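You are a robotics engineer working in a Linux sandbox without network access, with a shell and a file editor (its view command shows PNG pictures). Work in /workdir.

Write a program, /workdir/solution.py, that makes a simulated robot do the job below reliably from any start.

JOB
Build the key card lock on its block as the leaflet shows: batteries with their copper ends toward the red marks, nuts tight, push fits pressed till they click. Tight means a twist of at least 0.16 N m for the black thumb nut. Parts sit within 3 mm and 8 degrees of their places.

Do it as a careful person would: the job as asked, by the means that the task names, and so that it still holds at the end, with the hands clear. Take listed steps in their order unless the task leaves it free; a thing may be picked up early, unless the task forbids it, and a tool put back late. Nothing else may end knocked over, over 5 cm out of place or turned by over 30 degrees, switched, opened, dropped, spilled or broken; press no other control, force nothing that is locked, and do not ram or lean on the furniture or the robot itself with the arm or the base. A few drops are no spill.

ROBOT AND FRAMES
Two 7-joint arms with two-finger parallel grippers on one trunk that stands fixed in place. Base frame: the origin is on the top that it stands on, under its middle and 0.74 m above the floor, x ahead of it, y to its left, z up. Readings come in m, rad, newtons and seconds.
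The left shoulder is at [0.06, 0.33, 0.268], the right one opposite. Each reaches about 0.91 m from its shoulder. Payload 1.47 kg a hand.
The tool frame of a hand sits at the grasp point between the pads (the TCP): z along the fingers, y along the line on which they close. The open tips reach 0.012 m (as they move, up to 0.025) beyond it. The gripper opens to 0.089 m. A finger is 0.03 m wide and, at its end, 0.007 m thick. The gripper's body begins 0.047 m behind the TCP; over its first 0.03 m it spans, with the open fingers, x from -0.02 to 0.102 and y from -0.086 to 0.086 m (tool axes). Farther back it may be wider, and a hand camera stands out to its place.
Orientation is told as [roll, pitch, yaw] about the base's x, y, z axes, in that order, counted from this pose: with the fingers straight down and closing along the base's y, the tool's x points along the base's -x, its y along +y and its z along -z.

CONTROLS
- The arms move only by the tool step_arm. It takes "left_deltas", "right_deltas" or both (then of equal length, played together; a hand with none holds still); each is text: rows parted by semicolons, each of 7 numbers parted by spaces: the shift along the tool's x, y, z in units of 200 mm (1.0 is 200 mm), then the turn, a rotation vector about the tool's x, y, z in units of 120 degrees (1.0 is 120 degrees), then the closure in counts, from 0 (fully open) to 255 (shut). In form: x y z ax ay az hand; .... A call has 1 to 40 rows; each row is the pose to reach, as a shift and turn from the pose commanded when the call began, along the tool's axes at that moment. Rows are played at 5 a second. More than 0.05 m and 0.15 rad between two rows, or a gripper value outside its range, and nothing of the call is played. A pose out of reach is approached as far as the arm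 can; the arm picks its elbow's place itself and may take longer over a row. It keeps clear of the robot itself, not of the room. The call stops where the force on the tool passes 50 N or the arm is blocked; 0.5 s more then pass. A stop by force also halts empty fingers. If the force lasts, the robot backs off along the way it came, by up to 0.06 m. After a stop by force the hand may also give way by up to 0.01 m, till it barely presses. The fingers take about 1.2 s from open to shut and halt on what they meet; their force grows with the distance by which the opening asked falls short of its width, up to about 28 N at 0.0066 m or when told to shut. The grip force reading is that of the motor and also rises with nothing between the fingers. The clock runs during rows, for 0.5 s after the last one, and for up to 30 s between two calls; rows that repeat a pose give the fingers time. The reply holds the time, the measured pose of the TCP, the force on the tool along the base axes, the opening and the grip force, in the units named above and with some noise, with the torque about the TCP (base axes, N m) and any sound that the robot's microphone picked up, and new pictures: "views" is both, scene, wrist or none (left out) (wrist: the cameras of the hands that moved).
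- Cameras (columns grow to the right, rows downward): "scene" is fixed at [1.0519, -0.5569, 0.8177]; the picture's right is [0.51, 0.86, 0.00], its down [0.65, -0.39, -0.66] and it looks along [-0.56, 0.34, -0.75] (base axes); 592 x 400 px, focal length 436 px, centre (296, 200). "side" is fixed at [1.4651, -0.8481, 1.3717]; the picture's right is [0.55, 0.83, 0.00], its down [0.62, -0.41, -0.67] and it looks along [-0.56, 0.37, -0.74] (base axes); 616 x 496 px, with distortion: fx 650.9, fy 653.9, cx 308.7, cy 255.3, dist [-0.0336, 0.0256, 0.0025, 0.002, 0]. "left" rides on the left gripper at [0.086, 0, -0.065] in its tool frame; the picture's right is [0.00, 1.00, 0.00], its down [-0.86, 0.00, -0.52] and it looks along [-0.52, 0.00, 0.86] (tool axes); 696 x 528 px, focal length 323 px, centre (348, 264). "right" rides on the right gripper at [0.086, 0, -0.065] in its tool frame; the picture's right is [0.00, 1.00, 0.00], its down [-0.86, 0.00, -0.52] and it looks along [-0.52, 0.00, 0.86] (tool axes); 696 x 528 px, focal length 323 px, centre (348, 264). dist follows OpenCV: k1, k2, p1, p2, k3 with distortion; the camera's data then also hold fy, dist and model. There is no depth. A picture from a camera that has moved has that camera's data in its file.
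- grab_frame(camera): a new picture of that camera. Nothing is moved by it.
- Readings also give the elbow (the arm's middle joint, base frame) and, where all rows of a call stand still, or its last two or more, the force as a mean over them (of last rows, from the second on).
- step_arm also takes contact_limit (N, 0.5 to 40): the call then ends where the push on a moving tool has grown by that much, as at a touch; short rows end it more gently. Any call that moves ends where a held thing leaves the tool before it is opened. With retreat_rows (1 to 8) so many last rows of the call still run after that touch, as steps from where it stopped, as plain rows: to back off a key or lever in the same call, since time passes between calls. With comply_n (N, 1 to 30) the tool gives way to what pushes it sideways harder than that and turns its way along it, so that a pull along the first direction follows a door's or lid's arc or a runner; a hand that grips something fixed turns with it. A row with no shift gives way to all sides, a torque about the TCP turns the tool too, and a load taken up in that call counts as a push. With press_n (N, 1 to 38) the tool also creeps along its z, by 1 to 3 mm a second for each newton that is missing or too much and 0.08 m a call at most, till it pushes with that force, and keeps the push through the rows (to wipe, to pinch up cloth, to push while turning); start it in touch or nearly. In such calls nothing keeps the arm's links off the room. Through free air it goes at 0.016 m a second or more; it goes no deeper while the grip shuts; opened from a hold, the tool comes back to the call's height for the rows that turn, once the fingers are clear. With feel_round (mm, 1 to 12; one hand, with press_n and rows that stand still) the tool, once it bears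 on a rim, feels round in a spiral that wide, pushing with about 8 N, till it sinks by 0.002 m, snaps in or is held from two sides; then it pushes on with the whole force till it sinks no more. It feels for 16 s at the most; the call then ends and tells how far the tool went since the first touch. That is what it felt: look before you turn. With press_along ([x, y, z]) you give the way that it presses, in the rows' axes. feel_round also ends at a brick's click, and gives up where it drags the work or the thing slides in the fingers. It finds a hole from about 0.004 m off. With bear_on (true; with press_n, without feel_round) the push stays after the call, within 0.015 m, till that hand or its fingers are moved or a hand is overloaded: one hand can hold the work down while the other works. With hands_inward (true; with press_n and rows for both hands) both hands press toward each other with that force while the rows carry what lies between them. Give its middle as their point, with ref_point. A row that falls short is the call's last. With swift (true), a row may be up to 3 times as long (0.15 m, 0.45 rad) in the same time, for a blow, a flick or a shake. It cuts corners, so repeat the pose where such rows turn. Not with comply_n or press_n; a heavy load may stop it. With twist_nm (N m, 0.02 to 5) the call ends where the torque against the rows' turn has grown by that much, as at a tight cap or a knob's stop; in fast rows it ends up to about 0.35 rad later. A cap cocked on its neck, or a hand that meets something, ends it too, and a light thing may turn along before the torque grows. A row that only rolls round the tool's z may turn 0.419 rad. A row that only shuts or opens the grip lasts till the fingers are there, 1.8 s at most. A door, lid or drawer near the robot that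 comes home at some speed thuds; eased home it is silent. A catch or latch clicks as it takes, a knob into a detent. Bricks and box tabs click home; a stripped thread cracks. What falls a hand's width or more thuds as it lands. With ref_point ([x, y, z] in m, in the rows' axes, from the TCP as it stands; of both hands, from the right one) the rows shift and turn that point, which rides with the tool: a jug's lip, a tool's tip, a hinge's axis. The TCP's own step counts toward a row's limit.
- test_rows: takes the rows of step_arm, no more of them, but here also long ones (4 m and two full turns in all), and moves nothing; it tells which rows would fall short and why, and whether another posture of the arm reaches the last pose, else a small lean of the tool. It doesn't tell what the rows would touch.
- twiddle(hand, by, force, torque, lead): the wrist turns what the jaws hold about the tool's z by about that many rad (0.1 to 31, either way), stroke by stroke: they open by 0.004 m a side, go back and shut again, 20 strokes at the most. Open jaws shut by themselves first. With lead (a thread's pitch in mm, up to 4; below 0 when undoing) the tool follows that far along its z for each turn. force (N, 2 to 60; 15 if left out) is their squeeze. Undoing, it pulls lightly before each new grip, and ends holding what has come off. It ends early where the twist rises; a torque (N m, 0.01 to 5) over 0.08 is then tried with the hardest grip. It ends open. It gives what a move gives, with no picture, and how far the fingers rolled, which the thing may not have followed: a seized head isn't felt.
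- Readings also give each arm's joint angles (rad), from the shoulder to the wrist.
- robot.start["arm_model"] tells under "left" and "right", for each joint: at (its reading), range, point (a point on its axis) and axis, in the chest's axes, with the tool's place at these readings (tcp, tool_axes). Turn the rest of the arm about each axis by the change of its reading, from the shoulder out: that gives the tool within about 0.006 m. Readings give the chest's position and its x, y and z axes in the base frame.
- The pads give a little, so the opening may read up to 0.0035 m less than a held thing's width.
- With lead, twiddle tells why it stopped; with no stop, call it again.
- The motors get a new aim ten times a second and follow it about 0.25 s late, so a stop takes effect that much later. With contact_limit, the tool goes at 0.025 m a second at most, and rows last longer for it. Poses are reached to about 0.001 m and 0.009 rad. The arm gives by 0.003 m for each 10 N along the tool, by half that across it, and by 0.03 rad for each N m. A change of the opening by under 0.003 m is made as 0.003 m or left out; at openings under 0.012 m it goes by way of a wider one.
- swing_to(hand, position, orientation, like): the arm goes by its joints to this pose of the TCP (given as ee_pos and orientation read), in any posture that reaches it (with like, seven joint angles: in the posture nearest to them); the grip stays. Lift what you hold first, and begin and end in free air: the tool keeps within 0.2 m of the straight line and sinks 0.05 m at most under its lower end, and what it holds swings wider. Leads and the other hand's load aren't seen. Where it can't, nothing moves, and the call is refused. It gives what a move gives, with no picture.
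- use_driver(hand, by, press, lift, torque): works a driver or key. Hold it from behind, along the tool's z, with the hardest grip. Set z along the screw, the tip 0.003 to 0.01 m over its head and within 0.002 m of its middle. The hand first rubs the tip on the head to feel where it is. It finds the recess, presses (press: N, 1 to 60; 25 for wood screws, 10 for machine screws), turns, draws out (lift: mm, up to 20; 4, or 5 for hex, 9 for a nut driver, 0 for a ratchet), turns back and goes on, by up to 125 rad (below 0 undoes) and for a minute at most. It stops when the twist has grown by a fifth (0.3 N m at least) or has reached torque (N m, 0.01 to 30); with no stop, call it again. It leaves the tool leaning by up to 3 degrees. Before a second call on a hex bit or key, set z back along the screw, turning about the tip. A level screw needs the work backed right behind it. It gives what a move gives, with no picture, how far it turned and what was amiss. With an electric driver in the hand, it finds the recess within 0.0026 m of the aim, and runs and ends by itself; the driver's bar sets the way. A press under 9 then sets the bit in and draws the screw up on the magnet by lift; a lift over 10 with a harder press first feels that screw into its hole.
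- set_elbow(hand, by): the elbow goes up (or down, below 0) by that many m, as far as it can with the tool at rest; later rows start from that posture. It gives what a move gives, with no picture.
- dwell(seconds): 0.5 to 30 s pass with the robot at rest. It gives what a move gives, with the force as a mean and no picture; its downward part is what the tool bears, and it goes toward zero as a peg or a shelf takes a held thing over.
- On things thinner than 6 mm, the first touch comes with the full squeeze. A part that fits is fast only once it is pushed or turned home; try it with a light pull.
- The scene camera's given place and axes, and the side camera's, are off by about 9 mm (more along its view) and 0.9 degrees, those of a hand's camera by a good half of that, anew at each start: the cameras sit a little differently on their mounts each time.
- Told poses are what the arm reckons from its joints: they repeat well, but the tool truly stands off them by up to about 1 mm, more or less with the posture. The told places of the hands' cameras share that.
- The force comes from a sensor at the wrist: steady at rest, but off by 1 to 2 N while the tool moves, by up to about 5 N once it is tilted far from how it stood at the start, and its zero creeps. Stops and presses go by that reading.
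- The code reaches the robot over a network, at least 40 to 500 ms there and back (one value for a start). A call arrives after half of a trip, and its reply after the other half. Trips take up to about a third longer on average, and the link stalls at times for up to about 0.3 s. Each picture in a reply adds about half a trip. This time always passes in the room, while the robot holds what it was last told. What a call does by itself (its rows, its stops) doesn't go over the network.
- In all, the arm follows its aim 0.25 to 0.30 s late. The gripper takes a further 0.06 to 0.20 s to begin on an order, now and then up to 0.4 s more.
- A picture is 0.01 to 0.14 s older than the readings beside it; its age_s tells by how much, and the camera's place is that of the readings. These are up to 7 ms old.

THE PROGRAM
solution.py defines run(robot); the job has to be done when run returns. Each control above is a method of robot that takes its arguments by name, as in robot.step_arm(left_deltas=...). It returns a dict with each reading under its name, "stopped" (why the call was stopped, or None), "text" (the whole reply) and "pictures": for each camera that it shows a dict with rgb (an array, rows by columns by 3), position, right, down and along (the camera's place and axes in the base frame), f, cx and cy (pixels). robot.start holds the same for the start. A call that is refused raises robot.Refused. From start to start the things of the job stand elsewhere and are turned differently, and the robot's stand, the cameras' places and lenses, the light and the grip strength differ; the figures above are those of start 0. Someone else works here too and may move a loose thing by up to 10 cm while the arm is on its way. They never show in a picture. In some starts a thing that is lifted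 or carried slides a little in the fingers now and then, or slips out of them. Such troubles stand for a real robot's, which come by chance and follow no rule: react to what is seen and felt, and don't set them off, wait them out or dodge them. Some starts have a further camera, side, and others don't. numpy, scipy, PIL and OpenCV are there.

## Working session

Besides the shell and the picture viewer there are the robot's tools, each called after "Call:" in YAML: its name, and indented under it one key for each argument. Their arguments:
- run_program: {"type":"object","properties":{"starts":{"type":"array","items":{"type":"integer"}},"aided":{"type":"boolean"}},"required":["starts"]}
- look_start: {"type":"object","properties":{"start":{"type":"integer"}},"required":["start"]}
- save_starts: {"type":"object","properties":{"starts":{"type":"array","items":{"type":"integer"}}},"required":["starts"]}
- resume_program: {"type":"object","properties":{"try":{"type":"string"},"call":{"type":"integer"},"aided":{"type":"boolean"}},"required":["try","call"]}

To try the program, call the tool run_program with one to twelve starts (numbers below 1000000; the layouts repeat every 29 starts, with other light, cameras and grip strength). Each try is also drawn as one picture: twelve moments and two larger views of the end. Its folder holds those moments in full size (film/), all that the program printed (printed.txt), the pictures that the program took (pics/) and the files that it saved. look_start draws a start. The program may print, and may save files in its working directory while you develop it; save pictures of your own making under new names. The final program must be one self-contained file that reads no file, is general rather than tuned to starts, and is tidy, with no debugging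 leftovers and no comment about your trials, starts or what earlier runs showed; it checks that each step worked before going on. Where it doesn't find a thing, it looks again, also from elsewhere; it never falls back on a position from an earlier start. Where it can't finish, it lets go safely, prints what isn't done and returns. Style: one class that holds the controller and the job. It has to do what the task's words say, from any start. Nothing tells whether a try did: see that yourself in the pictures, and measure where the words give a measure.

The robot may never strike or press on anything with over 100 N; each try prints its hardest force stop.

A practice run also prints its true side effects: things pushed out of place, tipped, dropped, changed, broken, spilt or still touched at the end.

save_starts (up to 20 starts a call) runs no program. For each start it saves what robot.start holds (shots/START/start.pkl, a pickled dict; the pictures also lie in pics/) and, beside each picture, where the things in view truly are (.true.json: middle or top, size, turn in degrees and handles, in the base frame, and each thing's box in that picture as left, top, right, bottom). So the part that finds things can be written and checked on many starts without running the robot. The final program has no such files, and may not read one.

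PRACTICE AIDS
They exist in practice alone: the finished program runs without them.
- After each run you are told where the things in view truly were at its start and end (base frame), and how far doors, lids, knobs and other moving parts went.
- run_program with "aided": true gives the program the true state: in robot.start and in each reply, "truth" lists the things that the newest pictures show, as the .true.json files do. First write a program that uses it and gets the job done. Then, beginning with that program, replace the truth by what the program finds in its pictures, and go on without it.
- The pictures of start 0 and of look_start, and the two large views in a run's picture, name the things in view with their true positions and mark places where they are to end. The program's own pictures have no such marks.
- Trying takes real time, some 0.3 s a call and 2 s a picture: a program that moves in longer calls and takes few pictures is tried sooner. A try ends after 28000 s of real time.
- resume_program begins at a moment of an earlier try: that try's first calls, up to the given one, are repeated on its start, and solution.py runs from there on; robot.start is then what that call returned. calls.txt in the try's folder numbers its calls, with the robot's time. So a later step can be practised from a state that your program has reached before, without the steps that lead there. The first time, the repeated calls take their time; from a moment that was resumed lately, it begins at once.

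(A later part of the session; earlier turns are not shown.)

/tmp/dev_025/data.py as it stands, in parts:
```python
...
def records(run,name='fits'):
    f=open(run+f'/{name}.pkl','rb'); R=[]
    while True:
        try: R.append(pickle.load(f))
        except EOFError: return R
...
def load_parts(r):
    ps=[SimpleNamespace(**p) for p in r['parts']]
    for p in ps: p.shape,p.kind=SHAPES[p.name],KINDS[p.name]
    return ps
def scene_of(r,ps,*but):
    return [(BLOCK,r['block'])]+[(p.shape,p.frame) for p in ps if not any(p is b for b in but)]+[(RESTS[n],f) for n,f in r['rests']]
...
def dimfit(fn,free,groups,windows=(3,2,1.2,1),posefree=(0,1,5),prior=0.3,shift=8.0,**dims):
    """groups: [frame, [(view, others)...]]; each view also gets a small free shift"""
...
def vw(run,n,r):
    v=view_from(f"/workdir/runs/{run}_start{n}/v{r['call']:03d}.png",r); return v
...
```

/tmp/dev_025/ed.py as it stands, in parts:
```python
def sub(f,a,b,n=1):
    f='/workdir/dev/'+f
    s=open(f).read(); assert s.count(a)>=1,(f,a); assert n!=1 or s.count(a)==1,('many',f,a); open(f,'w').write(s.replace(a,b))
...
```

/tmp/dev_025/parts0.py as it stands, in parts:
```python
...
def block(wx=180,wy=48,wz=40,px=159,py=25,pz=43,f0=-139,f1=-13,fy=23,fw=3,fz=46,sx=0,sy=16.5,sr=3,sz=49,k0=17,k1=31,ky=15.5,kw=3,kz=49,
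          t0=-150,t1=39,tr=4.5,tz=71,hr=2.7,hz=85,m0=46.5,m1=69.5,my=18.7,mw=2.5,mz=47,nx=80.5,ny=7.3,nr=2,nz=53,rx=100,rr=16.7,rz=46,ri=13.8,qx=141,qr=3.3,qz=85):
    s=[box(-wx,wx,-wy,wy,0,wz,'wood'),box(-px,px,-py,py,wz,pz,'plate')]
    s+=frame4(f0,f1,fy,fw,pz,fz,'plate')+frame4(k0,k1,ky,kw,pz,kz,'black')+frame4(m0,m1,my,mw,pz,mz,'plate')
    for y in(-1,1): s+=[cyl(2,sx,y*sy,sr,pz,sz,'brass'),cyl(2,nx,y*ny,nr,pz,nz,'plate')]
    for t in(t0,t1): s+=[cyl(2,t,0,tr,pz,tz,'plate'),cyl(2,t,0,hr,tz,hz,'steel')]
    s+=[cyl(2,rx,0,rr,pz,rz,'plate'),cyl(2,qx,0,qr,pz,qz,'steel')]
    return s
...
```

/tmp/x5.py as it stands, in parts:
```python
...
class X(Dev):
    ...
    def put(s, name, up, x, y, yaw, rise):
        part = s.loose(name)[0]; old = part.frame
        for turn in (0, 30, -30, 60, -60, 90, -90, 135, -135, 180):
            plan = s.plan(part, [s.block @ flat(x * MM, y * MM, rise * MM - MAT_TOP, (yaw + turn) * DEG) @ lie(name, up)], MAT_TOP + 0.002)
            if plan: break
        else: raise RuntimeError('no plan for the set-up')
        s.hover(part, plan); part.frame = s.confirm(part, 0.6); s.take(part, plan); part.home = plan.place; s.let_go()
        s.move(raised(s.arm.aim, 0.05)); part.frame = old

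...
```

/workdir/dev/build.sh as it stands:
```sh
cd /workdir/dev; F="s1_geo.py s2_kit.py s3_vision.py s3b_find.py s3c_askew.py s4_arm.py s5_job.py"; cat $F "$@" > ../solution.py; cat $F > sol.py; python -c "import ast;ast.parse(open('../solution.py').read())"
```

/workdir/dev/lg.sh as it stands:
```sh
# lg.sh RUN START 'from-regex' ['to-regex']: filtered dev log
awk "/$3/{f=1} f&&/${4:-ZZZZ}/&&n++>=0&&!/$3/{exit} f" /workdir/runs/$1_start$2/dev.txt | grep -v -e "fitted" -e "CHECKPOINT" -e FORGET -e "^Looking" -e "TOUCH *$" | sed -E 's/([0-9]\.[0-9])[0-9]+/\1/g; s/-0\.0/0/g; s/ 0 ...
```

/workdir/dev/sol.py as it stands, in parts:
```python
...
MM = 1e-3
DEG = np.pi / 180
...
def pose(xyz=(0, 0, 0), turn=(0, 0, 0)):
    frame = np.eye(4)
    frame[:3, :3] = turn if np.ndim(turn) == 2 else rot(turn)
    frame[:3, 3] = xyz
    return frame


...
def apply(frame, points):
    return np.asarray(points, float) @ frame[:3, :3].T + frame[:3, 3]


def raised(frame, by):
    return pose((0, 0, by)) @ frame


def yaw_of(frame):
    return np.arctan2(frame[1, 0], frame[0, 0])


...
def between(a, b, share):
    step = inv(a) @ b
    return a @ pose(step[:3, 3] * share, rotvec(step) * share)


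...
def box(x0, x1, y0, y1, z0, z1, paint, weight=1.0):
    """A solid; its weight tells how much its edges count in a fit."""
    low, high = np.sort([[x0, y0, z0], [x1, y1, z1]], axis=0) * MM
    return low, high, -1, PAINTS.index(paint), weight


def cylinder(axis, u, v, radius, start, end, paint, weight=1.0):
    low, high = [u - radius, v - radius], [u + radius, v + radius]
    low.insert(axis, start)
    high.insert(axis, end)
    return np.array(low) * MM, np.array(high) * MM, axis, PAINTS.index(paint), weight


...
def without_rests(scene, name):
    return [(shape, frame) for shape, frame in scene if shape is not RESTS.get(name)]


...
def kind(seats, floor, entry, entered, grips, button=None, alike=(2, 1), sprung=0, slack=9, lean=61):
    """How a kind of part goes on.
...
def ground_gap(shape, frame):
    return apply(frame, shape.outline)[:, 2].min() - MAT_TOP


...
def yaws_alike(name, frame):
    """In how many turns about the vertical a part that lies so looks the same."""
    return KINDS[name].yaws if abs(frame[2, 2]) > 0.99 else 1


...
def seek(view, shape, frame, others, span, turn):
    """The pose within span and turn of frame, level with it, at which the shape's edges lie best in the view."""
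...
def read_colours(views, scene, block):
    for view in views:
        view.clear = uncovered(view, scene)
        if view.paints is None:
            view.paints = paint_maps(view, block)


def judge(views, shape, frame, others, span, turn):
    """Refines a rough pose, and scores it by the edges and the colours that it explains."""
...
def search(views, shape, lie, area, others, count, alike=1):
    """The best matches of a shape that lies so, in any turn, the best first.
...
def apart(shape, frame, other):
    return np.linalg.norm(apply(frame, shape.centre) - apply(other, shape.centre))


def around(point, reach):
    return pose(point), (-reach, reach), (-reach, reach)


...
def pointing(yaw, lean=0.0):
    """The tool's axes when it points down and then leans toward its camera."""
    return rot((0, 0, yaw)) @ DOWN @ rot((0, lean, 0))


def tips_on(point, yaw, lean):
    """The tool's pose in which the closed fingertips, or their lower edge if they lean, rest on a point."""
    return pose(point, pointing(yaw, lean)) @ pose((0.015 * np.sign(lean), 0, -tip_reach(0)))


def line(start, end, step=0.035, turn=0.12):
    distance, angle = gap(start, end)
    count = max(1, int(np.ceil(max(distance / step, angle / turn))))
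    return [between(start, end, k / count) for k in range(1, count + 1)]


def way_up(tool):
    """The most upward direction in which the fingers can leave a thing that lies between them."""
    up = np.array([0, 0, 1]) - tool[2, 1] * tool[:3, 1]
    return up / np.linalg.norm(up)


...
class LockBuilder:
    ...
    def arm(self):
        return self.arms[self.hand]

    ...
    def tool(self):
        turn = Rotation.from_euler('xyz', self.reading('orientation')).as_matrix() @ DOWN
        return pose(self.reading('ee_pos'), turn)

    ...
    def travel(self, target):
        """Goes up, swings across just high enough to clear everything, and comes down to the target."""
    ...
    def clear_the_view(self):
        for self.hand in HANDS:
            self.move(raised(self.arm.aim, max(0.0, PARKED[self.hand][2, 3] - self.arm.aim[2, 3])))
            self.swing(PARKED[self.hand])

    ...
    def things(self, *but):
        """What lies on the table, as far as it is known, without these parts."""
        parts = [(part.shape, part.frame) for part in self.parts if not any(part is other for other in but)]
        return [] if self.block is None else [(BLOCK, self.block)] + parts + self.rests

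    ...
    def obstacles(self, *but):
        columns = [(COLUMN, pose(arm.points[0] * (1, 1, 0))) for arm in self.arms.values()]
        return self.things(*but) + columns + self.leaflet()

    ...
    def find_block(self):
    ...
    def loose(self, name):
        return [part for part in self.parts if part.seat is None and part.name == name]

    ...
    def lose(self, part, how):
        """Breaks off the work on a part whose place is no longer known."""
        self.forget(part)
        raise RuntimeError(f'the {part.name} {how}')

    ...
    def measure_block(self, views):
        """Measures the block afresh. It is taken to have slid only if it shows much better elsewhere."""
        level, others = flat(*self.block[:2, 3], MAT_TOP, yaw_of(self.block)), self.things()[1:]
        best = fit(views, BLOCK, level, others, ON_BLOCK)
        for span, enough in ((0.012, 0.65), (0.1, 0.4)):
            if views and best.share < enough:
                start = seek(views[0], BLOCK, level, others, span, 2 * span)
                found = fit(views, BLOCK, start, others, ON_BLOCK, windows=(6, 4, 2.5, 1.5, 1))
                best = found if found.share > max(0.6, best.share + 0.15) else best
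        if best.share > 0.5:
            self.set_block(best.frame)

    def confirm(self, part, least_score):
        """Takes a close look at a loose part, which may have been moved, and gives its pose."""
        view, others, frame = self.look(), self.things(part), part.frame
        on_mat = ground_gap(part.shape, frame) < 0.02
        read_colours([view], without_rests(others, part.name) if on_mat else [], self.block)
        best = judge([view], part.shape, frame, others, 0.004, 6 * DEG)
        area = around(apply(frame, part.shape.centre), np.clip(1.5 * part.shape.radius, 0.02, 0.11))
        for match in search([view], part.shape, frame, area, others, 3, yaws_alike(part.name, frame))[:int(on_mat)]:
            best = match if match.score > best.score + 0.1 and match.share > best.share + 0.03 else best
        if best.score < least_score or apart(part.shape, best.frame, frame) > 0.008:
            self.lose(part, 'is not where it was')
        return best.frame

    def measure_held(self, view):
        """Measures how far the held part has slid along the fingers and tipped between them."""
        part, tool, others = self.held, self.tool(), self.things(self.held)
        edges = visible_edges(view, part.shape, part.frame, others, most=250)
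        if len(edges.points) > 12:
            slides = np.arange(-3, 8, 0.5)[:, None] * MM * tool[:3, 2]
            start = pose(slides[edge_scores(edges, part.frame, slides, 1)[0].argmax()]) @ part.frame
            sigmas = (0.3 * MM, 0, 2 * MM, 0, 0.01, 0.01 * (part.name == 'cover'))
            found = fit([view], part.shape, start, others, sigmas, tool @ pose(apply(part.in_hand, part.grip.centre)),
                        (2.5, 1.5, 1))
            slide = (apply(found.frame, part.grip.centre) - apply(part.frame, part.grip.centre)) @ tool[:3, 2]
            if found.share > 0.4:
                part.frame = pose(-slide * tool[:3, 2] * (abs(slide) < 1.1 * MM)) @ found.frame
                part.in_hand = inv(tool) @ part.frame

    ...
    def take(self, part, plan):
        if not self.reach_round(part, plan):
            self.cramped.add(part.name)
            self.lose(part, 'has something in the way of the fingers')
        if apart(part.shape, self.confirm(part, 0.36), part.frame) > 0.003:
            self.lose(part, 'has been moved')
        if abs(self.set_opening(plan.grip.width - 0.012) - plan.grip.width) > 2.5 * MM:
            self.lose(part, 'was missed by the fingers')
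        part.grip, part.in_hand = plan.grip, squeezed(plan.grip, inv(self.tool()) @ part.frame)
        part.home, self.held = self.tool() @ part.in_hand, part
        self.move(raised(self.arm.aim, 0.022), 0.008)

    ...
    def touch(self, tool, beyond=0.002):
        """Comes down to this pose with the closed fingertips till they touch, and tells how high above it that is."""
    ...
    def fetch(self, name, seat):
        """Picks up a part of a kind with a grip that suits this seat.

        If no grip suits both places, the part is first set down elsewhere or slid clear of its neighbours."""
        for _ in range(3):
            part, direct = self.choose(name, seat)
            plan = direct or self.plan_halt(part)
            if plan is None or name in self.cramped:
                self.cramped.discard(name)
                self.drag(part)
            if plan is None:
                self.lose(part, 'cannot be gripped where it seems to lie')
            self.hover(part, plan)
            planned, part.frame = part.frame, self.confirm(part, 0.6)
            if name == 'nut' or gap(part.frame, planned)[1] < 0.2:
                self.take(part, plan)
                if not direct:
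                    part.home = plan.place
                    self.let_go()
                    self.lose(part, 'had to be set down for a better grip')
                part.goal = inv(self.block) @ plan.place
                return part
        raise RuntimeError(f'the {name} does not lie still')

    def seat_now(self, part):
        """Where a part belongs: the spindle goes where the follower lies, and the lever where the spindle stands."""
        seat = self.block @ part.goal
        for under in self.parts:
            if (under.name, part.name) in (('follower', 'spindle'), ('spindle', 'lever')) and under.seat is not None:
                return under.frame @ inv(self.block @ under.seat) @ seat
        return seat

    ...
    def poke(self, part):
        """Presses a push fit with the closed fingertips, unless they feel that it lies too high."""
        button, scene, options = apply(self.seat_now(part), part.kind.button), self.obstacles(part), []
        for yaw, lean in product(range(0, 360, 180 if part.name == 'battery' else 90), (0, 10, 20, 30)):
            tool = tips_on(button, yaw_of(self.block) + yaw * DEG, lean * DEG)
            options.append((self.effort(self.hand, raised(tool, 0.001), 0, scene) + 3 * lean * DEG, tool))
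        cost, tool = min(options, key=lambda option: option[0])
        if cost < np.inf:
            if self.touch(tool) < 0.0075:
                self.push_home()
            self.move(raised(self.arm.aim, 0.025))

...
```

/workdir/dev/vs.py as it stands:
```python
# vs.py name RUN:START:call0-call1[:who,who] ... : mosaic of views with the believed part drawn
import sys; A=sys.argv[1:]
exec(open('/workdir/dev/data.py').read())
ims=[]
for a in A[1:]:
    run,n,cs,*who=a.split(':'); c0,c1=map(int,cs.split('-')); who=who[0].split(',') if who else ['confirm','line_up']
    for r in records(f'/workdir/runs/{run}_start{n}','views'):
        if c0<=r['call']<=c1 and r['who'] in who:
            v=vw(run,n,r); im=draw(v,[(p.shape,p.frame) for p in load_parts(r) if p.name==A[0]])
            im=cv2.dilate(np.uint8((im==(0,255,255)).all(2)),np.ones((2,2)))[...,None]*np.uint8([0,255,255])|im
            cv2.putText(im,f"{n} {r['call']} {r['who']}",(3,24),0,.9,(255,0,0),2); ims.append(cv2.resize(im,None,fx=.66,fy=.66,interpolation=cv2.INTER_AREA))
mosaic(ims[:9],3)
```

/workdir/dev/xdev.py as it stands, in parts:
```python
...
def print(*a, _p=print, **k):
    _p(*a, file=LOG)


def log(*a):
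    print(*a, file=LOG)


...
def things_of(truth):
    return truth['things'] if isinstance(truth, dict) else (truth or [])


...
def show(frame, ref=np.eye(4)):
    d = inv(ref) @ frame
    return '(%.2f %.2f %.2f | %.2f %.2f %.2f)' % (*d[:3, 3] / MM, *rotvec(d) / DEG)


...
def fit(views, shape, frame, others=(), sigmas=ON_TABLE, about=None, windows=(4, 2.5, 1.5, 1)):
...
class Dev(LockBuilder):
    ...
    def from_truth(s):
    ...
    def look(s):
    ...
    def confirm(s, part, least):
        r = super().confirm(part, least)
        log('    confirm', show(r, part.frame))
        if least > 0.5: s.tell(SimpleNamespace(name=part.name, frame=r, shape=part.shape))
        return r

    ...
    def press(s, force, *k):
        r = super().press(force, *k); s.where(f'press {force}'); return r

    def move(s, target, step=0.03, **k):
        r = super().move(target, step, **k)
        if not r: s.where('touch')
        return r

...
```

```bash
cd /workdir && sh dev/lg.sh 028 140 'TEST mount spindle' 'TEST mount cover' | grep -v -e "^ \[" -e measure_block -e "PLAN none" | cut -c1-140 | sed -n 9,70p
```

```text
 UNKNOWN spindle [189.1 -77.1 7.9] yaw 96 tilt 90 size [0.0, 0, 0]
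INSPECT spindle call 123 guess (212.8 -89.8 61.9 | 0 0 90.0) 7 s cpu 0.7/1.3 0.7/1.2 0.7/1.2 (213.1 -74.5 8.2 | 4.7 -89.9 4.7)
 TRUE spindle off by [ 0.7 0. -0.3] yaw 90 tilt 90
PLAN spindle right cost 6.2 lean 7/7 x-axis [ 0.9 0 0.1] tip [-3.6 0. 4.4] slack 18 3.0 s at 249 s
 confirm (0.0 0.2 0 | 0 0 0)
 TRUE spindle off by [ 0.8 -0.3 -0.3] yaw 90 tilt 90
 confirm (0.0 0.6 0.6 | 0 0 0)
 taken w 8.0 27.9 q [ 0 1.0 0 1.0 0 0.9 0]
 touch (-215.7 38.5 8.5 | -0.5 -90.1 -0.7) F [-0.3 -0.5 0.6] M [ 0 0 0. ] w 8.0
TROUBLE the spindle had to be set down for a better grip at call 139 tool (-223.5 38.3 54.6 | -179.4 1.2 -12.0) q [ 0.4 -0.1 0 2.8 -0.1 0.3 
 UNKNOWN spindle [-240.3 41.0 8.0] yaw 88 tilt 90 size [0.0, 0, 0]
INSPECT spindle call 179 guess (-216.0 38.8 8.2 | -0.6 -89.9 -0.6) 6 s cpu 0.8/1.2 0.8/1.2 0.7/1.2 (-215.6 40.1 8.8 | 55.9 -77.7 -57.8)
 TRUE spindle off by [ 0.3 0.5 -0.7] yaw 180 tilt 90
PLAN spindle right cost 4.4 lean 18/18 x-axis [ 0.3 0.9 -0.1] tip [ 0. 0.3 43.9] slack 6 0.6 s at 359 s
 confirm (-0.1 0 0 | 0 -0.2 0)
 TRUE spindle off by [ 0.4 0.2 -0.7] yaw -180 tilt 90
 confirm (-0.3 0.1 0.3 | 0.1 0.5 0)
 taken w 8.0 27.9 q [ 0.5 0 0.1 2.5 -0.1 0.8 0.8]
TROUBLE the spindle slipped out at call 189 tool (-256.2 49.4 135.2 | 162.8 -4.7 -10.4) q [ 0.5 -0.1 0.1 2.4 -0.1 1.1 0.7]
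 UNKNOWN spindle [-240.6 15.4 7.9] yaw -110 tilt 97 size [0.0, 0, 0]
INSPECT spindle call 233 guess (-215.9 40.4 111.1 | 55.6 -78.1 -58.1) 8 s cpu 0.8/1.3 0.8/1.3 0.8/1.3 (-216.2 5.0 8.4 | -112.3 8.7 107.1)
 TRUE spindle off by [-0.3 0.9 -0.5] yaw -179 tilt 90
PLAN spindle right cost 2.9 lean 15/15 x-axis [ 0.5 0.8 -0.1] tip [ 0.4 0. 43.0] slack 18 1.5 s at 460 s
 confirm (0.0 -0.1 0.7 | 0 0 0)
 TRUE spindle off by [ 0.3 0.5 -0.5] yaw -179 tilt 90
 confirm (0 0.1 -0.2 | 0.2 0 0)
 taken w 8.0 27.8 q [ 0.3 -0.2 0 2.8 0.5 0.5 0.2]
 touch (-77.2 -149.7 8.7 | 89.8 63.1 -100.8) F [-0.2 0.1 0.8] M [0 0 0] w 8.0
TROUBLE the spindle had to be set down for a better grip at call 249 tool (-89.6 -189.2 56.0 | -149.5 -83.3 18.8) q [-0.1 0.3 0 2.1 0 0.9 -1
 UNKNOWN spindle [ -90.5 -169.8 7.8] yaw -33 tilt 90 size [0.0, 0, 0]
INSPECT spindle call 289 guess (-77.6 -150.0 8.6 | 89.6 63.0 -101.2) 9 s cpu 0.8/1.1 0.8/1.1 0.7/1.1 (-76.7 -149.3 9.0 | 55.1 -72.8 30.6)
 TRUE spindle off by [-0.1 0.6 -0.8] yaw 0 tilt 90
PLAN spindle right cost 4.1 lean 19/8 x-axis [ 0.9 0 0.1] tip [ 0.5 0. 44.9] slack 6 0.5 s at 564 s
 confirm (0.0 -0.2 0.4 | 0.1 0 0)
 TRUE spindle off by [-0.1 1.1 -0.8] yaw 0 tilt 90
 confirm (-0.1 0.3 -0.6 | 0 0 0)
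 taken w 8.0 27.5 q [-0.1 0.3 0 2.0 0 1.0 1.9]
 touch (-115.6 -171.3 9.5 | 126.7 -0.9 126.9) F [-0.1 0.2 0.2] M [0 0 0] w 8.0
TROUBLE the spindle had to be set down for a better grip at call 304 tool (-74.8 -171.7 59.4 | 179.5 -1.3 11.8) q [-0.1 0.1 0 2.4 0 0.4 -0.1
 UNKNOWN spindle [ -91.5 -172.7 8.2] yaw 89 tilt 90 size [0.0, 0, 0]
INSPECT spindle call 348 guess (-115.7 -171.0 8.3 | 126.8 -0.8 126.8) 9 s cpu 0.7/1.0 0.7/1.0 0.6/1.0 (-116.3 -173.5 8.8 | -119.8 15.8 -119.
 TRUE spindle off by [ 0.2 0.8 -0.7] yaw 179 tilt 90
PLAN spindle right cost 10.2 lean 15/0 x-axis [ 0.7 0.7 -0. ] tip [ -0.2 -11. 25.2] slack 18 3.6 s at 678 s
 confirm (0.0 0 0 | -0.3 0 0)
 TRUE spindle off by [ 0.2 1. -0.7] yaw 179 tilt 90
 confirm (0 -0.1 0.4 | 0.2 0 0)
TROUBLE the spindle was missed by the fingers at call 356 tool (-90.6 -169.0 35.5 | -120.4 -118.4 -15.2) q [-0.2 0.2 0 2.3 0.4 0.6 -2.0]
 UNKNOWN spindle [ -85.1 -173.0 8.0] yaw 89 tilt 98 size [0.0, 0, 0]
INSPECT spindle call 396 guess (-117.3 -173.4 8.8 | -119.9 16.3 -119.5) 9 s cpu 0.8/1.0 0.6/1.0 0.6/1.0 (-112.9 -174.2 8.6 | -118.6 13.0 -11
 TRUE spindle off by [ 0.8 0.5 -0.7] yaw -179 tilt 90
PLAN spindle right cost 11.7 lean 30/45 x-axis [0.0 0.7 0.7] tip [ 6.0 9.5 25.2] slack 18 5.2 s at 769 s
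 confirm (-0.1 -0.6 0.2 | -0.3 0 0)
 TRUE spindle off by [ 0.5 0. -0.7] yaw -179 tilt 90
 confirm (0 -0.2 0 | 0 0 0)
 taken w 50.7 28.5 q [ 0.1 0.2 0 2.3 -0.7 0.7 2.2]
 REFUSED swing_to it found no way there; nothing moved {'hand': 'right', 'position': [0.4, -0.3, 0.1], 'orientation': [3.8e-10, 0.7, -1.5], 
 touch (-66.3 -171.1 9.0 | -0.6 -90.2 -0.5) F [-0.3 0.4 0.8] M [-0.1 0. 0] w 50.7
TROUBLE the spindle had to be set down for a better grip at call 415 tool (-91.6 -177.3 56.2 | -101.4 -100.3 -42.5) q [-0.4 0.4 0 2.1 0.7 1.
 UNKNOWN spindle [ -91.0 -168.7 8.1] yaw -91 tilt 90 size [0.0, 0, 0]
FAILED spindle TimeoutError()
```

```bash
cd /workdir && python3 dev/vs.py spindle 028:140:120-330:confirm; python3 - <<'E'
import cv2,numpy as np
im=cv2.imread('/tmp/m.png'); h,w=348,459; T=[im[y*h+110:y*h+290,x*w+130:x*w+330] for y in range(im.shape[0]//h) for x in range(3)]
cv2.imwrite('/tmp/m.png',cv2.resize(np.vstack([np.hstack(T[:4]),np.hstack((T[4:]+T)[:4])]),None,fx=1.6,fy=1.6))
E
```

```text
(no output)
```

View /tmp/m.png

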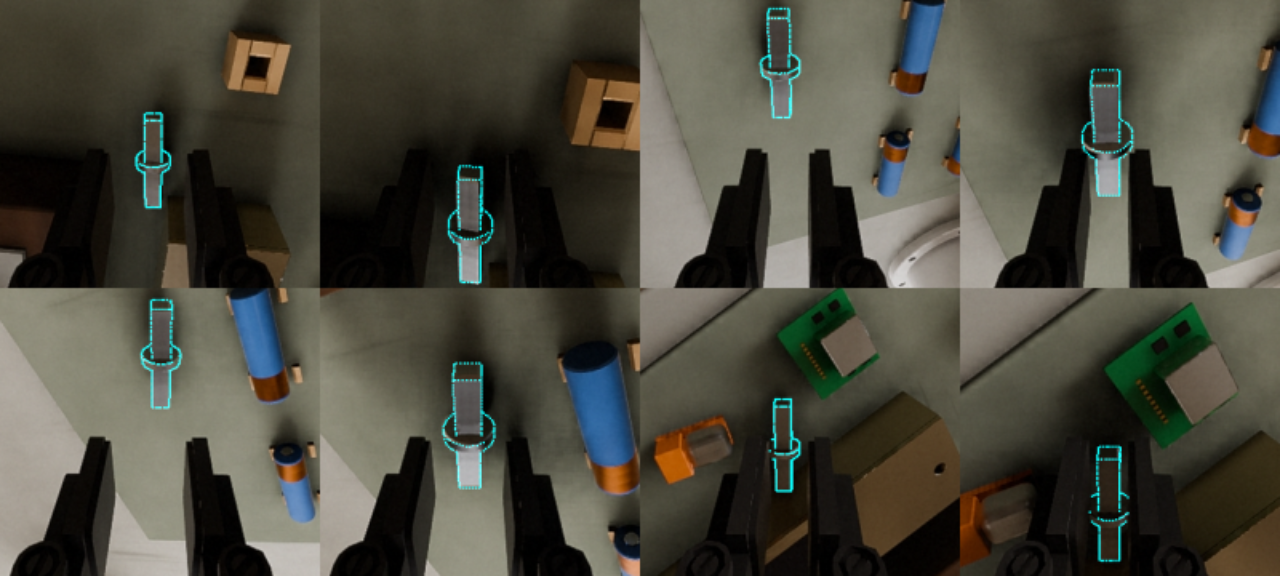

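```bash
cd /workdir && cat > /tmp/d4.py <<'E'
exec(open('/workdir/dev/data.py').read())
R=records('/workdir/runs/028_start140','views')
def sp(L=50.1,c0=22.4,c1=26.1,r=8.3,w=4): return [box(-w,w,-w,w,0,L,'steel'),cylinder(2,0,0,r,c0,c1,'steel')]
for c in (123,179,233,289,348,396):
    rs=[r for r in R if r['call']<=c][-3:]+[r for r in R if r['call']>c][:2]
    ps=load_parts(rs[3]); p=[p for p in ps if p.name=='spindle'][0]; o=scene_of(rs[3],ps,p); vs=[vw('028',140,r) for r in rs]
    read_colours(vs,o,rs[3]['block']); out=[]
    for f in (p.frame,p.frame@pose(p.shape.centre,(0,np.pi,0))@pose(-p.shape.centre)):
        dimfit(sp,['L','c0','c1','r','w'],[[f.copy(),[(v,o) for v in vs]]],windows=(6,4,3,2,1.2,1),posefree=range(6),prior=0.01,shift=1.0)
        out+=['%.2f'%judge(v,p.shape,f,o,2*MM,0).score for v in (vs[:3],vs[3:4],vs[4:])]+['|']
    print(c,*out)
print([t['size'] for t in things_of(rs[3]['truth']) if 'spindle' in t['name']])
E
python3 /tmp/d4.py | sed -E 's/\([0-9.]+\)//g'
```

```text
sp med 0.60 L=48.91, c0=22.24, c1=25.28, r=8.02, w=3.49
sp med 0.57 L=48.92, c0=23.63, c1=26.63, r=7.98, w=3.50
123 1.30 1.25 0.80 | 1.15 1.19 0.77 |
sp med 0.44 L=49.18, c0=21.91, c1=25.81, r=8.00, w=3.91
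sp med 0.45 L=49.19, c0=23.36, c1=27.25, r=7.98, w=3.91
179 1.38 0.99 1.03 | 1.26 0.97 1.03 |
sp med 0.20 L=49.01, c0=21.93, c1=25.72, r=7.94, w=4.06
sp med 0.21 L=48.99, c0=23.26, c1=27.06, r=7.98, w=4.06
233 1.41 1.03 1.04 | 1.31 0.96 0.98 |
sp med 0.30 L=48.89, c0=21.75, c1=25.22, r=8.31, w=4.04
sp med 0.31 L=48.98, c0=23.56, c1=27.17, r=8.25, w=4.04
289 1.26 1.27 1.05 | 1.14 1.12 0.97 |
sp med 0.32 L=48.86, c0=21.47, c1=25.25, r=8.27, w=4.03
sp med 0.31 L=48.86, c0=23.61, c1=27.39, r=8.27, w=4.03
348 1.20 1.10 1.13 | 1.13 0.93 0.84 |
sp med 0.46 L=48.77, c0=21.58, c1=25.17, r=8.21, w=4.07
sp med 0.46 L=48.80, c0=23.64, c1=27.20, r=8.18, w=4.07
396 1.21 1.54 1.47 | 1.10 1.35 1.28 |
[[0.017, 0.017, 0.051]]
```

```bash
cd /workdir && sh dev/lg.sh 028 137 'TEST mount battery' | grep -v -e "TOUCH" -e measure_block -e "PLAN none" -e " confirm" | cut -c1-150 | sed -n 8,100p | awk '!/^ touch/||t++<14'
```

```text
INSPECT battery call 181 guess (-240.2 -27.4 60.3 | 0.4 0.2 174.1) 8 s cpu 0.9/1.6 0.9/1.6 0.9/1.6 (-242.6 -65.3 14.8 | 1.3 178.3 23.4)
 TRUE battery off by [-0.4 0.7 -0.8] yaw -0 tilt 55
PLAN battery right cost 7.4 lean 15/0 x-axis [ 0. -1. 0.] tip [ 0. 11. 10.5] slack 18 2.4 s at 334 s
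 TRUE battery off by [-0.6 0.7 -0.8] yaw -0 tilt 55
 taken w 49.9 27.5 q [ 0.3 -0.3 0 2.9 0.5 0.5 -1.8]
 HELD line_up battery off by [ 0.9 -0.6 0.9] yaw -0 tilt 67
 194 measure_held battery moved (0.0 0.1 -0.1 | 0 0 0) share 0.7 at (-105.7 -8.8 84.8 | 179.8 0.3 0)
 touch (0.4 0 -7.8 | -0.1 0 0.3) F [ 0.1 -0.5 0.9] M [ 0 0 0] w 49.9
 touch tip [-105.5 -8.7 65.0] F [ 0.1 -0.5 0.1] M [ 0 0 0] w 0
TROUBLE the battery did not come fast at call 204 tool (-106.2 -9.2 115.1 | -179.8 0.2 -0.1) q [0.3 0. 0.1 2.3 0. 0.7 0.2]
 UNKNOWN battery [-105.1 -9.5 57.9] yaw -1 tilt 60 size [0.0, 0, 0]
INSPECT battery call 244 guess (-105.0 -8.6 61.1 | 179.9 0 0) 16 s cpu 0.8/1.5 0.8/1.5 0.8/1.5 (-105.0 -5.7 52.6 | 30.0 -0.3 -1.3)
 TRUE battery off by [ 0.3 0.1 -0.8] yaw 0 tilt 60
PLAN battery right cost 0.7 lean 8/17 x-axis [ 0.9 0 0.1] tip [ 3.4 -1.6 4.1] slack 18 4.0 s at 432 s
 TRUE battery off by [ 0.1 -0. -0.8] yaw -0 tilt 60
 taken w 13.9 28.0 q [ 0.3 0 0.1 2.5 0 0.5 0.3]
 HELD line_up battery off by [-0.1 -0. 0.2] yaw -0 tilt 74
 257 measure_held battery moved (0.0 0 0 | 0 -0.2 0.1) share 0.6 at (-105.7 -4.1 73.5 | 44.8 -0.4 0.1)
 touch (0.8 3.8 3.5 | 0 -0.1 -0.1) F [ 1.5 -0.4 -2.1] M [ 0 0 0] w 13.9
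 touch tip [-104.8 -13.2 65.4] F [ 0.1 -0.3 0.6] M [ 0 0. 0] w 0
 [265 step_arm] heard: snap
 press 12 tip [-104.4 -13.4 60.3] F [-2. -1.3 11.5] M [ 0 0 0] w 0
 269 measure_seated battery moved (-0.3 0.1 0 | 0 0 -0.5) share 0.8 at (-105.7 -3.9 49.2 | 45.0 0.2 -0.4)
 TRUE battery off by [ 0.9 -0. 0.1] yaw 0 tilt 78
MOUNTED battery
TEST mount battery [0.1] 487 s
PLAN battery right cost 0.6 lean 0/0 x-axis [ 1. -0. -0.] tip [ 0. -0. 4.2] slack 18 0.5 s at 487 s
 TRUE battery off by [ 0. 0.1 -0.1] yaw 0 tilt 15
 taken w 13.6 28.2 q [ 0.3 -0.3 0 2.9 0 0.5 0.1]
DROP battery 0.1 (-215.5 -72.2 61.6 | 0.1 0 -0.2)
TROUBLE the battery was dropped at call 282 tool (-215.8 -72.1 91.9 | 179.8 -0.3 0.2) q [ 0.3 -0.3 0. 2.8 0 0.6 0.1]
 UNKNOWN battery [-206.1 -29.3 7.3] yaw 7 tilt 48 size [0.0, 0, 0]
INSPECT battery call 326 guess (-215.4 -72.3 61.4 | 0.1 0 -0.2) 9 s cpu 0.8/1.6 0.8/1.5 0.8/1.4 (-205.6 -29.6 -0.1 | 0 0 7.5)
 TRUE battery off by [-0.4 0.2 0.2] yaw -1 tilt 48
PLAN battery right cost 0.6 lean 8/7 x-axis [ 0.9 -0. -0.1] tip [-4.3 -0. 4.8 ] slack 18 0.6 s at 564 s
 TRUE battery off by [0.3 0.3 0.2] yaw -0 tilt 48
 taken w 13.9 28.1 q [ 0.3 0 0 2.6 0 0.6 0.1]
 HELD line_up battery off by [ 0.1 -0.4 -0.1] yaw 0 tilt 48
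 339 measure_held battery moved (0.0 0 0 | 0 0 0) share 0.5 at (-48.7 -8.4 72.0 | -0.2 -0.1 -0.3)
 touch (-0.4 -0.2 5.6 | 0 0.2 0.2) F [ 0. -0.4 0.6] M [ 0.1 0 0] w 13.9
 touch tip [-48.8 -8.7 65.5] F [ 0.1 -0.6 0.7] M [ 0.1 0 0] w 0
 [347 step_arm] heard: snap
 press 12 tip [-48.2 -8.8 59.9] F [-2.3 -2.2 12.8] M [0.0 0.1 0. ] w 0
 351 measure_seated battery moved (-0.2 0 0 | 0 0 0.4) share 0.9 at (-48.8 -8.9 47.0 | 0 0 0.4)
 TRUE battery off by [-0. 0. -0.1] yaw 0 tilt 47
MOUNTED battery
TEST mount battery [0.3] 609 s
PLAN battery right cost 3.4 lean 15/21 x-axis [-0.9 0 0.2] tip [-7.1 0. 7.3] slack 18 1.7 s at 609 s
 TRUE battery off by [-0.7 0. -0.1] yaw -0 tilt 15
 taken w 13.6 28.5 q [ 0.6 -0.4 0 2.9 0.1 0.8 -2.8]
DROP battery 0.3 (-262.1 -18.0 63.6 | -4.2 0 -0.2)
TROUBLE the battery was dropped at call 364 tool (-263.1 -15.6 95.6 | -1.1 -165.0 5.9) q [ 0.5 -0.2 0 2.6 0 1. -2.7]
 UNKNOWN battery [-222.7 46.9 7.1] yaw -36 tilt 160 size [0.0, 0, 0]
INSPECT battery call 408 guess (-262.7 -17.6 63.5 | -4.2 -0.1 -0.2) 7 s cpu 0.7/1.4 0.7/1.4 0.7/1.4 (-222.2 48.9 1.9 | -43.4 14.3 -34.7)
 TRUE battery off by [ 0. -0.3 0.2] yaw 0 tilt 140
PLAN battery right cost 1.0 lean 0/15 x-axis [ 1. -0. -0.] tip [0. 2.3 4.7] slack 18 0.8 s at 689 s
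 TRUE battery off by [ 0.5 -0.9 0.2] yaw 0 tilt 140
 taken w 13.6 27.7 q [ 0.6 0 0 2.7 0. 0.5 1.1]
 HELD line_up battery off by [0.4 0. 0.1] yaw -0 tilt 122
 421 measure_held battery moved (0.0 -0.1 0.1 | 0 -0.1 -0.1) share 0.6 at (-105.3 3.5 74.3 | -59.7 -0.1 0)
 touch (-0.3 -5.8 3.1 | -0.3 0 0.1) F [ 0.1 -0.7 1.4] M [ 0.1 0 0] w 13.6
 touch tip [-105.0 14.9 65.9] F [ 0.1 -0.4 1. ] M [ 0 0. 0] w 0
TROUBLE the battery did not come fast at call 429 tool (-104.9 15.1 116.2 | -179.8 0.1 0) q [0.4 0 0 2.3 0 0.7 0.3]
 UNKNOWN battery [-104.6 7.8 59.1 ] yaw -0 tilt 114 size [0.0, 0, 0]
INSPECT battery call 469 guess (-105.5 3.0 50.5 | -60.0 0 0) 15 s cpu 0.8/1.4 0.8/1.4 0.8/1.4 (-105.1 8.5 53.4 | 0 0 0)
 TRUE battery off by [ 0.3 -0.5 -1.4] yaw -0 tilt 114
PLAN battery right cost 4.6 lean 15/21 x-axis [-0.9 0 -0.2] tip [7.1 0. 7.3] slack 18 1.4 s at 781 s
 TRUE battery off by [-0.2 -0.1 -0.1] yaw -0 tilt 15
 taken w 13.6 27.8 q [ 0.3 -0.4 0 2.9 0 0.8 0.1]
 HELD line_up battery off by [0.2 0.2 0.5] yaw 0 tilt 0
 482 measure_held battery moved (0.0 0 -0.2 | 0 -0.1 0) share 0.4 at (-105.8 6.3 71.0 | -15.0 0 -0.2)
 touch (0.1 -4.2 17.5 | 0 0 0.2) F [-0.2 -0.3 0.3] M [0.0 0. 0. ] w 13.6
 touch (-0.9 -3.8 16.0 | 0 0 -0.2) F [ 0.1 -0.2 0.8] M [ 0 0 0] w 13.6
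 touch (0.5 -3.8 15.8 | 0 0 0.2) F [-0.1 -0.1 0.4] M [ 0 0. 0] w 13.6
 touch (-0.6 -4.7 15.4 | 0 0 0.2) F [-0.1 -0.3 0.8] M [ 0 0 0] w 13.6
 touch (-0.3 -3.5 15.5 | 0 0.1 -0.3) F [ 0. -0.2 0.6] M [ 0 0 0] w 13.6
 HELD insert battery off by [ 0. -0.4 0.1] yaw 0 tilt 0
 495 measure_held battery moved (0.0 0 -0.2 | 0 -0.5 0) share 0.4 at (-105.7 7.9 65.3 | -15.0 -0.4 -0.2)
 touch (-0.9 -3.1 15.4 | 0 -0.4 -0.2) F [ 0.1 -0.3 0.9] M [ 0 0 0] w 13.6
 HELD insert battery off by [ 0.5 -0.6 -0.4] yaw 0 tilt 1
 508 measure_held battery moved (0.0 0 0 | 0 -0.5 0) share 0.5 at (-105.5 6.0 64.1 | -14.7 -0.5 -0.2)
 HELD insert battery off by [ 0.4 -0. 0.1] yaw 0 tilt 1
```

```bash
cd /workdir && for n in 133 138 142; do sh dev/lg.sh 028 $n 'TEST shove' 'TEST mount cover' | cut -c1-260; done; grep -n "press_n': 6" -A16 runs/028_start133/log.txt | cut -c1-420 | grep -v -e left_ -e chest -e elbow| head -20
```

```text
TEST shove cover [33] 390 s
 touch tip [ 0.8 -135.7 37.0] F [ 0.4 1. -0.1] M [-0.1 0 0] w 0
 press 6 tip [ 2.4 -104.7 38.7 ] F [ 1. -2.2 5.7] M [-0.2 0 0] w 0
 UNKNOWN cover [ 0.1 -103.9 16.5 ] yaw 2 tilt 0 size [0.3, 0, 0]
TEST shove cover [32] 408 s
 [225 step_arm] right hand out of reach, approached as far as the arm can: row 1 (row 1: the arm is stretched; short by 0 m and 0 rad)
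 touch tip [ 29.8 -65.7 63.5] F [ 0.5 0.6 -0.3] M [-0.1 0 0] w 0
FAILED cover RuntimeError('the arm did not arrive')
 [227 step_arm] the right forearm leant on something, up to 12 N
TEST shove cover [30] 234 s
 touch tip [ 3.0 -135.2 35.8] F [-1.2 -0.9 0.1] M [ 0.1 -0.1 0] w 0
 press 6 tip [ 4.0 -108.5 36.8] F [-1.3 -4. 5.3] M [ 0 -0.1 0] w 0
3558:#### 212 step_arm  0.000000 0.000000 0.000000 255; 0.127918 -0.000070 0.045837 0.000000 0.000000 0.000000 255; 0.137055 -0.000075 0.049111 0.000000 0.000000 0.000000 255; 0.146192 -0.000080 0.052385 0.000000 0.000000 0.000000 255; 0.155329 -0.000085 0.055659 0.000000 0.000000 0.000000 255', 'press_n': 6, 'press_along': [-0.3373, -0.0038, 0.9414]}
3559-time_s: 406.4
3568-right_ee_pos: [0.5547, -0.219, 0.0704]
3569-right_orientation: [0.009, 0.346, -1.499]
3570-right_force: [1.0, -2.2, 5.7]
3571-right_moment: [-0.29, 0.04, 0.02]
3572-right_gripper_width: 0.0
3573-right_grip_force: 21.5
3574-right_joint angles: [0.026, 0.353, 0.089, 2.101, 0.483, 0.726, -1.902]
```

```bash
cd /workdir && cat > /tmp/e3.py <<'E'
exec(open('/workdir/dev/ed.py').read())
sub('s4_arm.py',"""    up = np.array([0, 0, 1]) - tool[2, 1] * tool[:3, 1]
    return up / np.linalg.norm(up)
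""","""    up = np.array([0, 0, 1]) - tool[2, 1] * tool[:3, 1]
    return up / np.linalg.norm(up) if up[2] > 0.1 else -2 * tool[:3, 2]
""")
sub('s4_arm.py','''"""The most upward direction in which the fingers can leave a thing that lies between them."""''',
'''"""The most upward direction in which the fingers can leave a thing that lies between them.

    If one finger is under the thing, they have to draw back instead, and twice as far."""''')
sub('s5_job.py',"""        button, scene, options = apply(self.seat_now(part), part.kind.button), self.obstacles(part), []
""","""        button = apply(part.frame, part.shape.centre) + self.block[:3, :3] @ (part.kind.button - part.shape.centre)
        scene, options = self.obstacles(part), []
""")
sub('s5_job.py',"((0.012, 0.65), (0.1, 0.4))","((0.012, 0.65), (0.1, 0.55))")
between('s5_job.py','    def confirm(self','    def measure_held','''    def confirm(self, part, between_fingers):
        """Takes a close look at a loose part, which may have been moved, and gives its pose.

        Between the fingers, only some of the part shows. A pose has to show the better, the farther off it is."""
        view, others, shape, frame = self.look(), self.things(part), part.shape, part.frame
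        on_mat = ground_gap(shape, frame) < 0.02
        read_colours([view], without_rests(others, part.name) if on_mat else [], self.block)
        best = max((judge([view], shape, frame, others, span, 26 * span) for span in (0.001, 0.004)),
                   key=lambda match: match.score - 12 * apart(shape, match.frame, frame))
        area = around(apply(frame, shape.centre), np.clip(1.5 * shape.radius, 0.02, 0.11))
        alike = np.inf if between_fingers else yaws_alike(part.name, frame)
        for match in search([view], shape, frame, area, others, 3, alike)[:int(on_mat)]:
            best = match if match.score > best.score + 0.1 and match.share > best.share + 0.03 else best
        if best.score < (0.36 if between_fingers else 0.6) or apart(shape, best.frame, frame) > 0.008:
            self.lose(part, 'is not where it was')
        return best.frame

''')
sub('s5_job.py',"self.confirm(part, 0.36)","self.confirm(part, True)")
sub('s5_job.py',"self.confirm(part, 0.6)","self.confirm(part, False)")
sub('x5.py',"s.confirm(part, 0.6)","s.confirm(part, False)")
sub('xdev.py',"if least > 0.5:","if not least:")
E
cp dev/sol.py /tmp/sol_028.py; python3 /tmp/e3.py
cat > /tmp/x6.py <<'E'

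def run(robot):
    import traceback
    try:
        d = Dev(robot); d.clear_the_view(); d.find_block(); d.robot.start['truth']=d.robot.grab_frame(camera='scene')['truth']; B=d.block; d.from_truth(); d.block=B
        part = d.loose('cover')[0]; sign = 1
        for lean, force, a in ((30, 8, 3), (30, 4, 3), (35, 5, 2), (25, 12, 3), (45, 3, 2), (30, 8, 2)):
            d.travel(pose(apply(part.frame,(0,0,0.12)),pointing(yaw_of(d.block)+np.pi/2)))
            v=d.look(); part.frame=fit([v],part.shape,seek(v,part.shape,part.frame,d.things(part),0.02,0.1),d.things(part)).frame
            log('COVER',show(part.frame,d.block)); way = part.frame[:3, 1] * sign
            point = apply(part.frame, (0, -sign * part.shape.high[1], 0.0341))
            d.touch(tips_on(point - a * MM * way - (0, 0, MM), np.arctan2(way[1], way[0]) + np.pi*(sign>0), sign * lean * DEG), 0.008)
            log('TRY',lean,force,a)
            d.press(force, line(d.arm.aim, pose(way * 0.018) @ d.arm.aim, 0.002))
            d.move(raised(d.arm.aim, 0.04), 0.01); sign = -sign
        v=d.look(); log('COVER',show(fit([v],part.shape,seek(v,part.shape,part.frame,d.things(part),0.02,0.1),d.things(part)).frame,d.block))
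    except Exception:
        log(traceback.format_exc()); print('EXC')
E
sh dev/build.sh xdev.py /tmp/x6.py
```

```text
(no output)
```

Call:
run_program:
  starts: [143]
  aided: true

```text
start 143: the program ran to its end; ended at 195 s after 87 calls; force stops 0; side effects: none; picture: runs/029_start143/film.png
truly, at the start (base frame, m): lock test block middle [0.586, -0.146, 0.051], turned 5.0 degrees; brass follower middle [0.828, -0.153, 0.015], turned -15.0 degrees; square spindle middle [0.84, -0.239, 0.033], turned 5.0 degrees; lock cover middle [0.596, -0.262, 0.025], turned 5.0 degrees; battery holder middle [0.316, -0.325, 0.016], turned 9.0 degrees; lock battery middle [0.26, -0.202, 0.015], turned 5.0 degrees; lock battery middle [0.345, -0.195, 0.015], turned -175.0 degrees; lock battery middle [0.265, -0.257, 0.015], turned -175.0 degrees; lock battery middle [0.35, -0.25, 0.015], turned 5.0 degrees; card reader module middle [0.465, -0.357, 0.019], turned 5.0 degrees; clutch motor middle [0.544, -0.35, 0.017], turned 75.0 degrees; black thumb nut middle [0.629, -0.343, 0.015], turned 5.0 degrees; black thumb nut middle [0.69, -0.337, 0.015], turned 5.0 degrees; lever handle middle [0.912, -0.202, 0.029], turned 5.0 degrees; privacy turn middle [0.758, -0.332, 0.02], turned 35.0 degrees; door lock leaflet middle [0.508, 0.119, 0.133], turned 21.0 degrees
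truly, at the end (base frame, m): lock test block middle [0.586, -0.146, 0.051], turned 5.0 degrees; brass follower middle [0.828, -0.153, 0.015], turned -15.0 degrees; square spindle middle [0.84, -0.239, 0.033], turned 5.0 degrees; lock cover middle [0.599, -0.251, 0.025], turned 8.0 degrees; battery holder middle [0.316, -0.325, 0.016], turned 9.0 degrees; lock battery middle [0.26, -0.202, 0.015], turned 5.0 degrees; lock battery middle [0.345, -0.195, 0.015], turned -175.0 degrees; lock battery middle [0.265, -0.257, 0.015], turned -175.0 degrees; lock battery middle [0.35, -0.25, 0.015], turned 5.0 degrees; card reader module middle [0.465, -0.357, 0.019], turned 5.0 degrees; clutch motor middle [0.544, -0.35, 0.017], turned 75.0 degrees; black thumb nut middle [0.629, -0.343, 0.015], turned 5.0 degrees; black thumb nut middle [0.69, -0.337, 0.015], turned 5.0 degrees; lever handle middle [0.912, -0.202, 0.029], turned 5.0 degrees; privacy turn middle [0.758, -0.332, 0.02], turned 35.0 degrees; door lock kit board middle [0.593, -0.22, 0.016], turned 5.0 degrees
```

```bash
cd /workdir && grep -E "COVER|TRY|press|touch tip|Error|File" runs/029_start143/dev.txt
```

```text
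COVER (0.02 -116.76 0.00 | 0.00 0.00 -0.03)
    touch tip [   0.55 -136.12   39.06] F [ 0.8 -0.4 -0.4] M [0.   0.09 0.06] w 0.0
TRY 30 8 3
    press 8 tip [   3.51 -126.07   39.42] F [ 0.6 -7.7  7.2] M [-0.16  0.05  0.03] w 0.0
COVER (0.33 -101.03 0.00 | 0.00 0.00 -0.05)
    touch tip [  0.85 -80.98  38.76] F [0.1 0.5 1.2] M [ 0.08  0.   -0.02] w 0.0
TRY 30 4 3
    press 4 tip [  1.58 -98.38  41.05] F [-0.2  2.7  4.9] M [ 0.08  0.   -0.01] w 0.0
COVER (0.95 -108.43 0.00 | 0.00 0.00 -0.61)
    touch tip [   0.97 -127.63   40.47] F [ 0.3  0.  -0.6] M [-0.02  0.05  0.03] w 0.0
TRY 35 5 2
    press 5 tip [   2.64 -113.55   41.28] F [-0.3 -5.1  6.1] M [-0.07  0.1   0.05] w 0.0
COVER (1.27 -95.05 0.00 | 0.00 0.00 0.67)
    touch tip [  1.7 -76.3  38.3] F [-0.4  0.4  1.5] M [ 0.05 -0.01  0.  ] w 0.0
TRY 25 12 3
    press 12 tip [  3.83 -90.27  37.84] F [-2.9  4.  13.2] M [ 0.15  0.01 -0.01] w 0.0
COVER (3.51 -109.53 0.00 | 0.00 0.00 3.26)
    touch tip [   5.11 -131.05   41.17] F [ 0.8  0.2 -1.1] M [0.02 0.12 0.1 ] w 0.0
TRY 45 3 2
    press 3 tip [   5.79 -118.14   41.47] F [ 0.6 -5.3  4.1] M [-0.01  0.12  0.12] w 0.0
COVER (2.05 -93.54 0.00 | 0.00 0.00 4.32)
    touch tip [  0.52 -75.73  39.73] F [-0.1  0.5  1. ] M [ 0.05 -0.01  0.  ] w 0.0
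TRY 30 8 2
    press 8 tip [  4.55 -87.59  39.92] F [0.  5.6 7.5] M [ 0.16  0.01 -0.02] w 0.0
COVER (2.88 -105.18 0.00 | 0.00 0.00 2.87)
```

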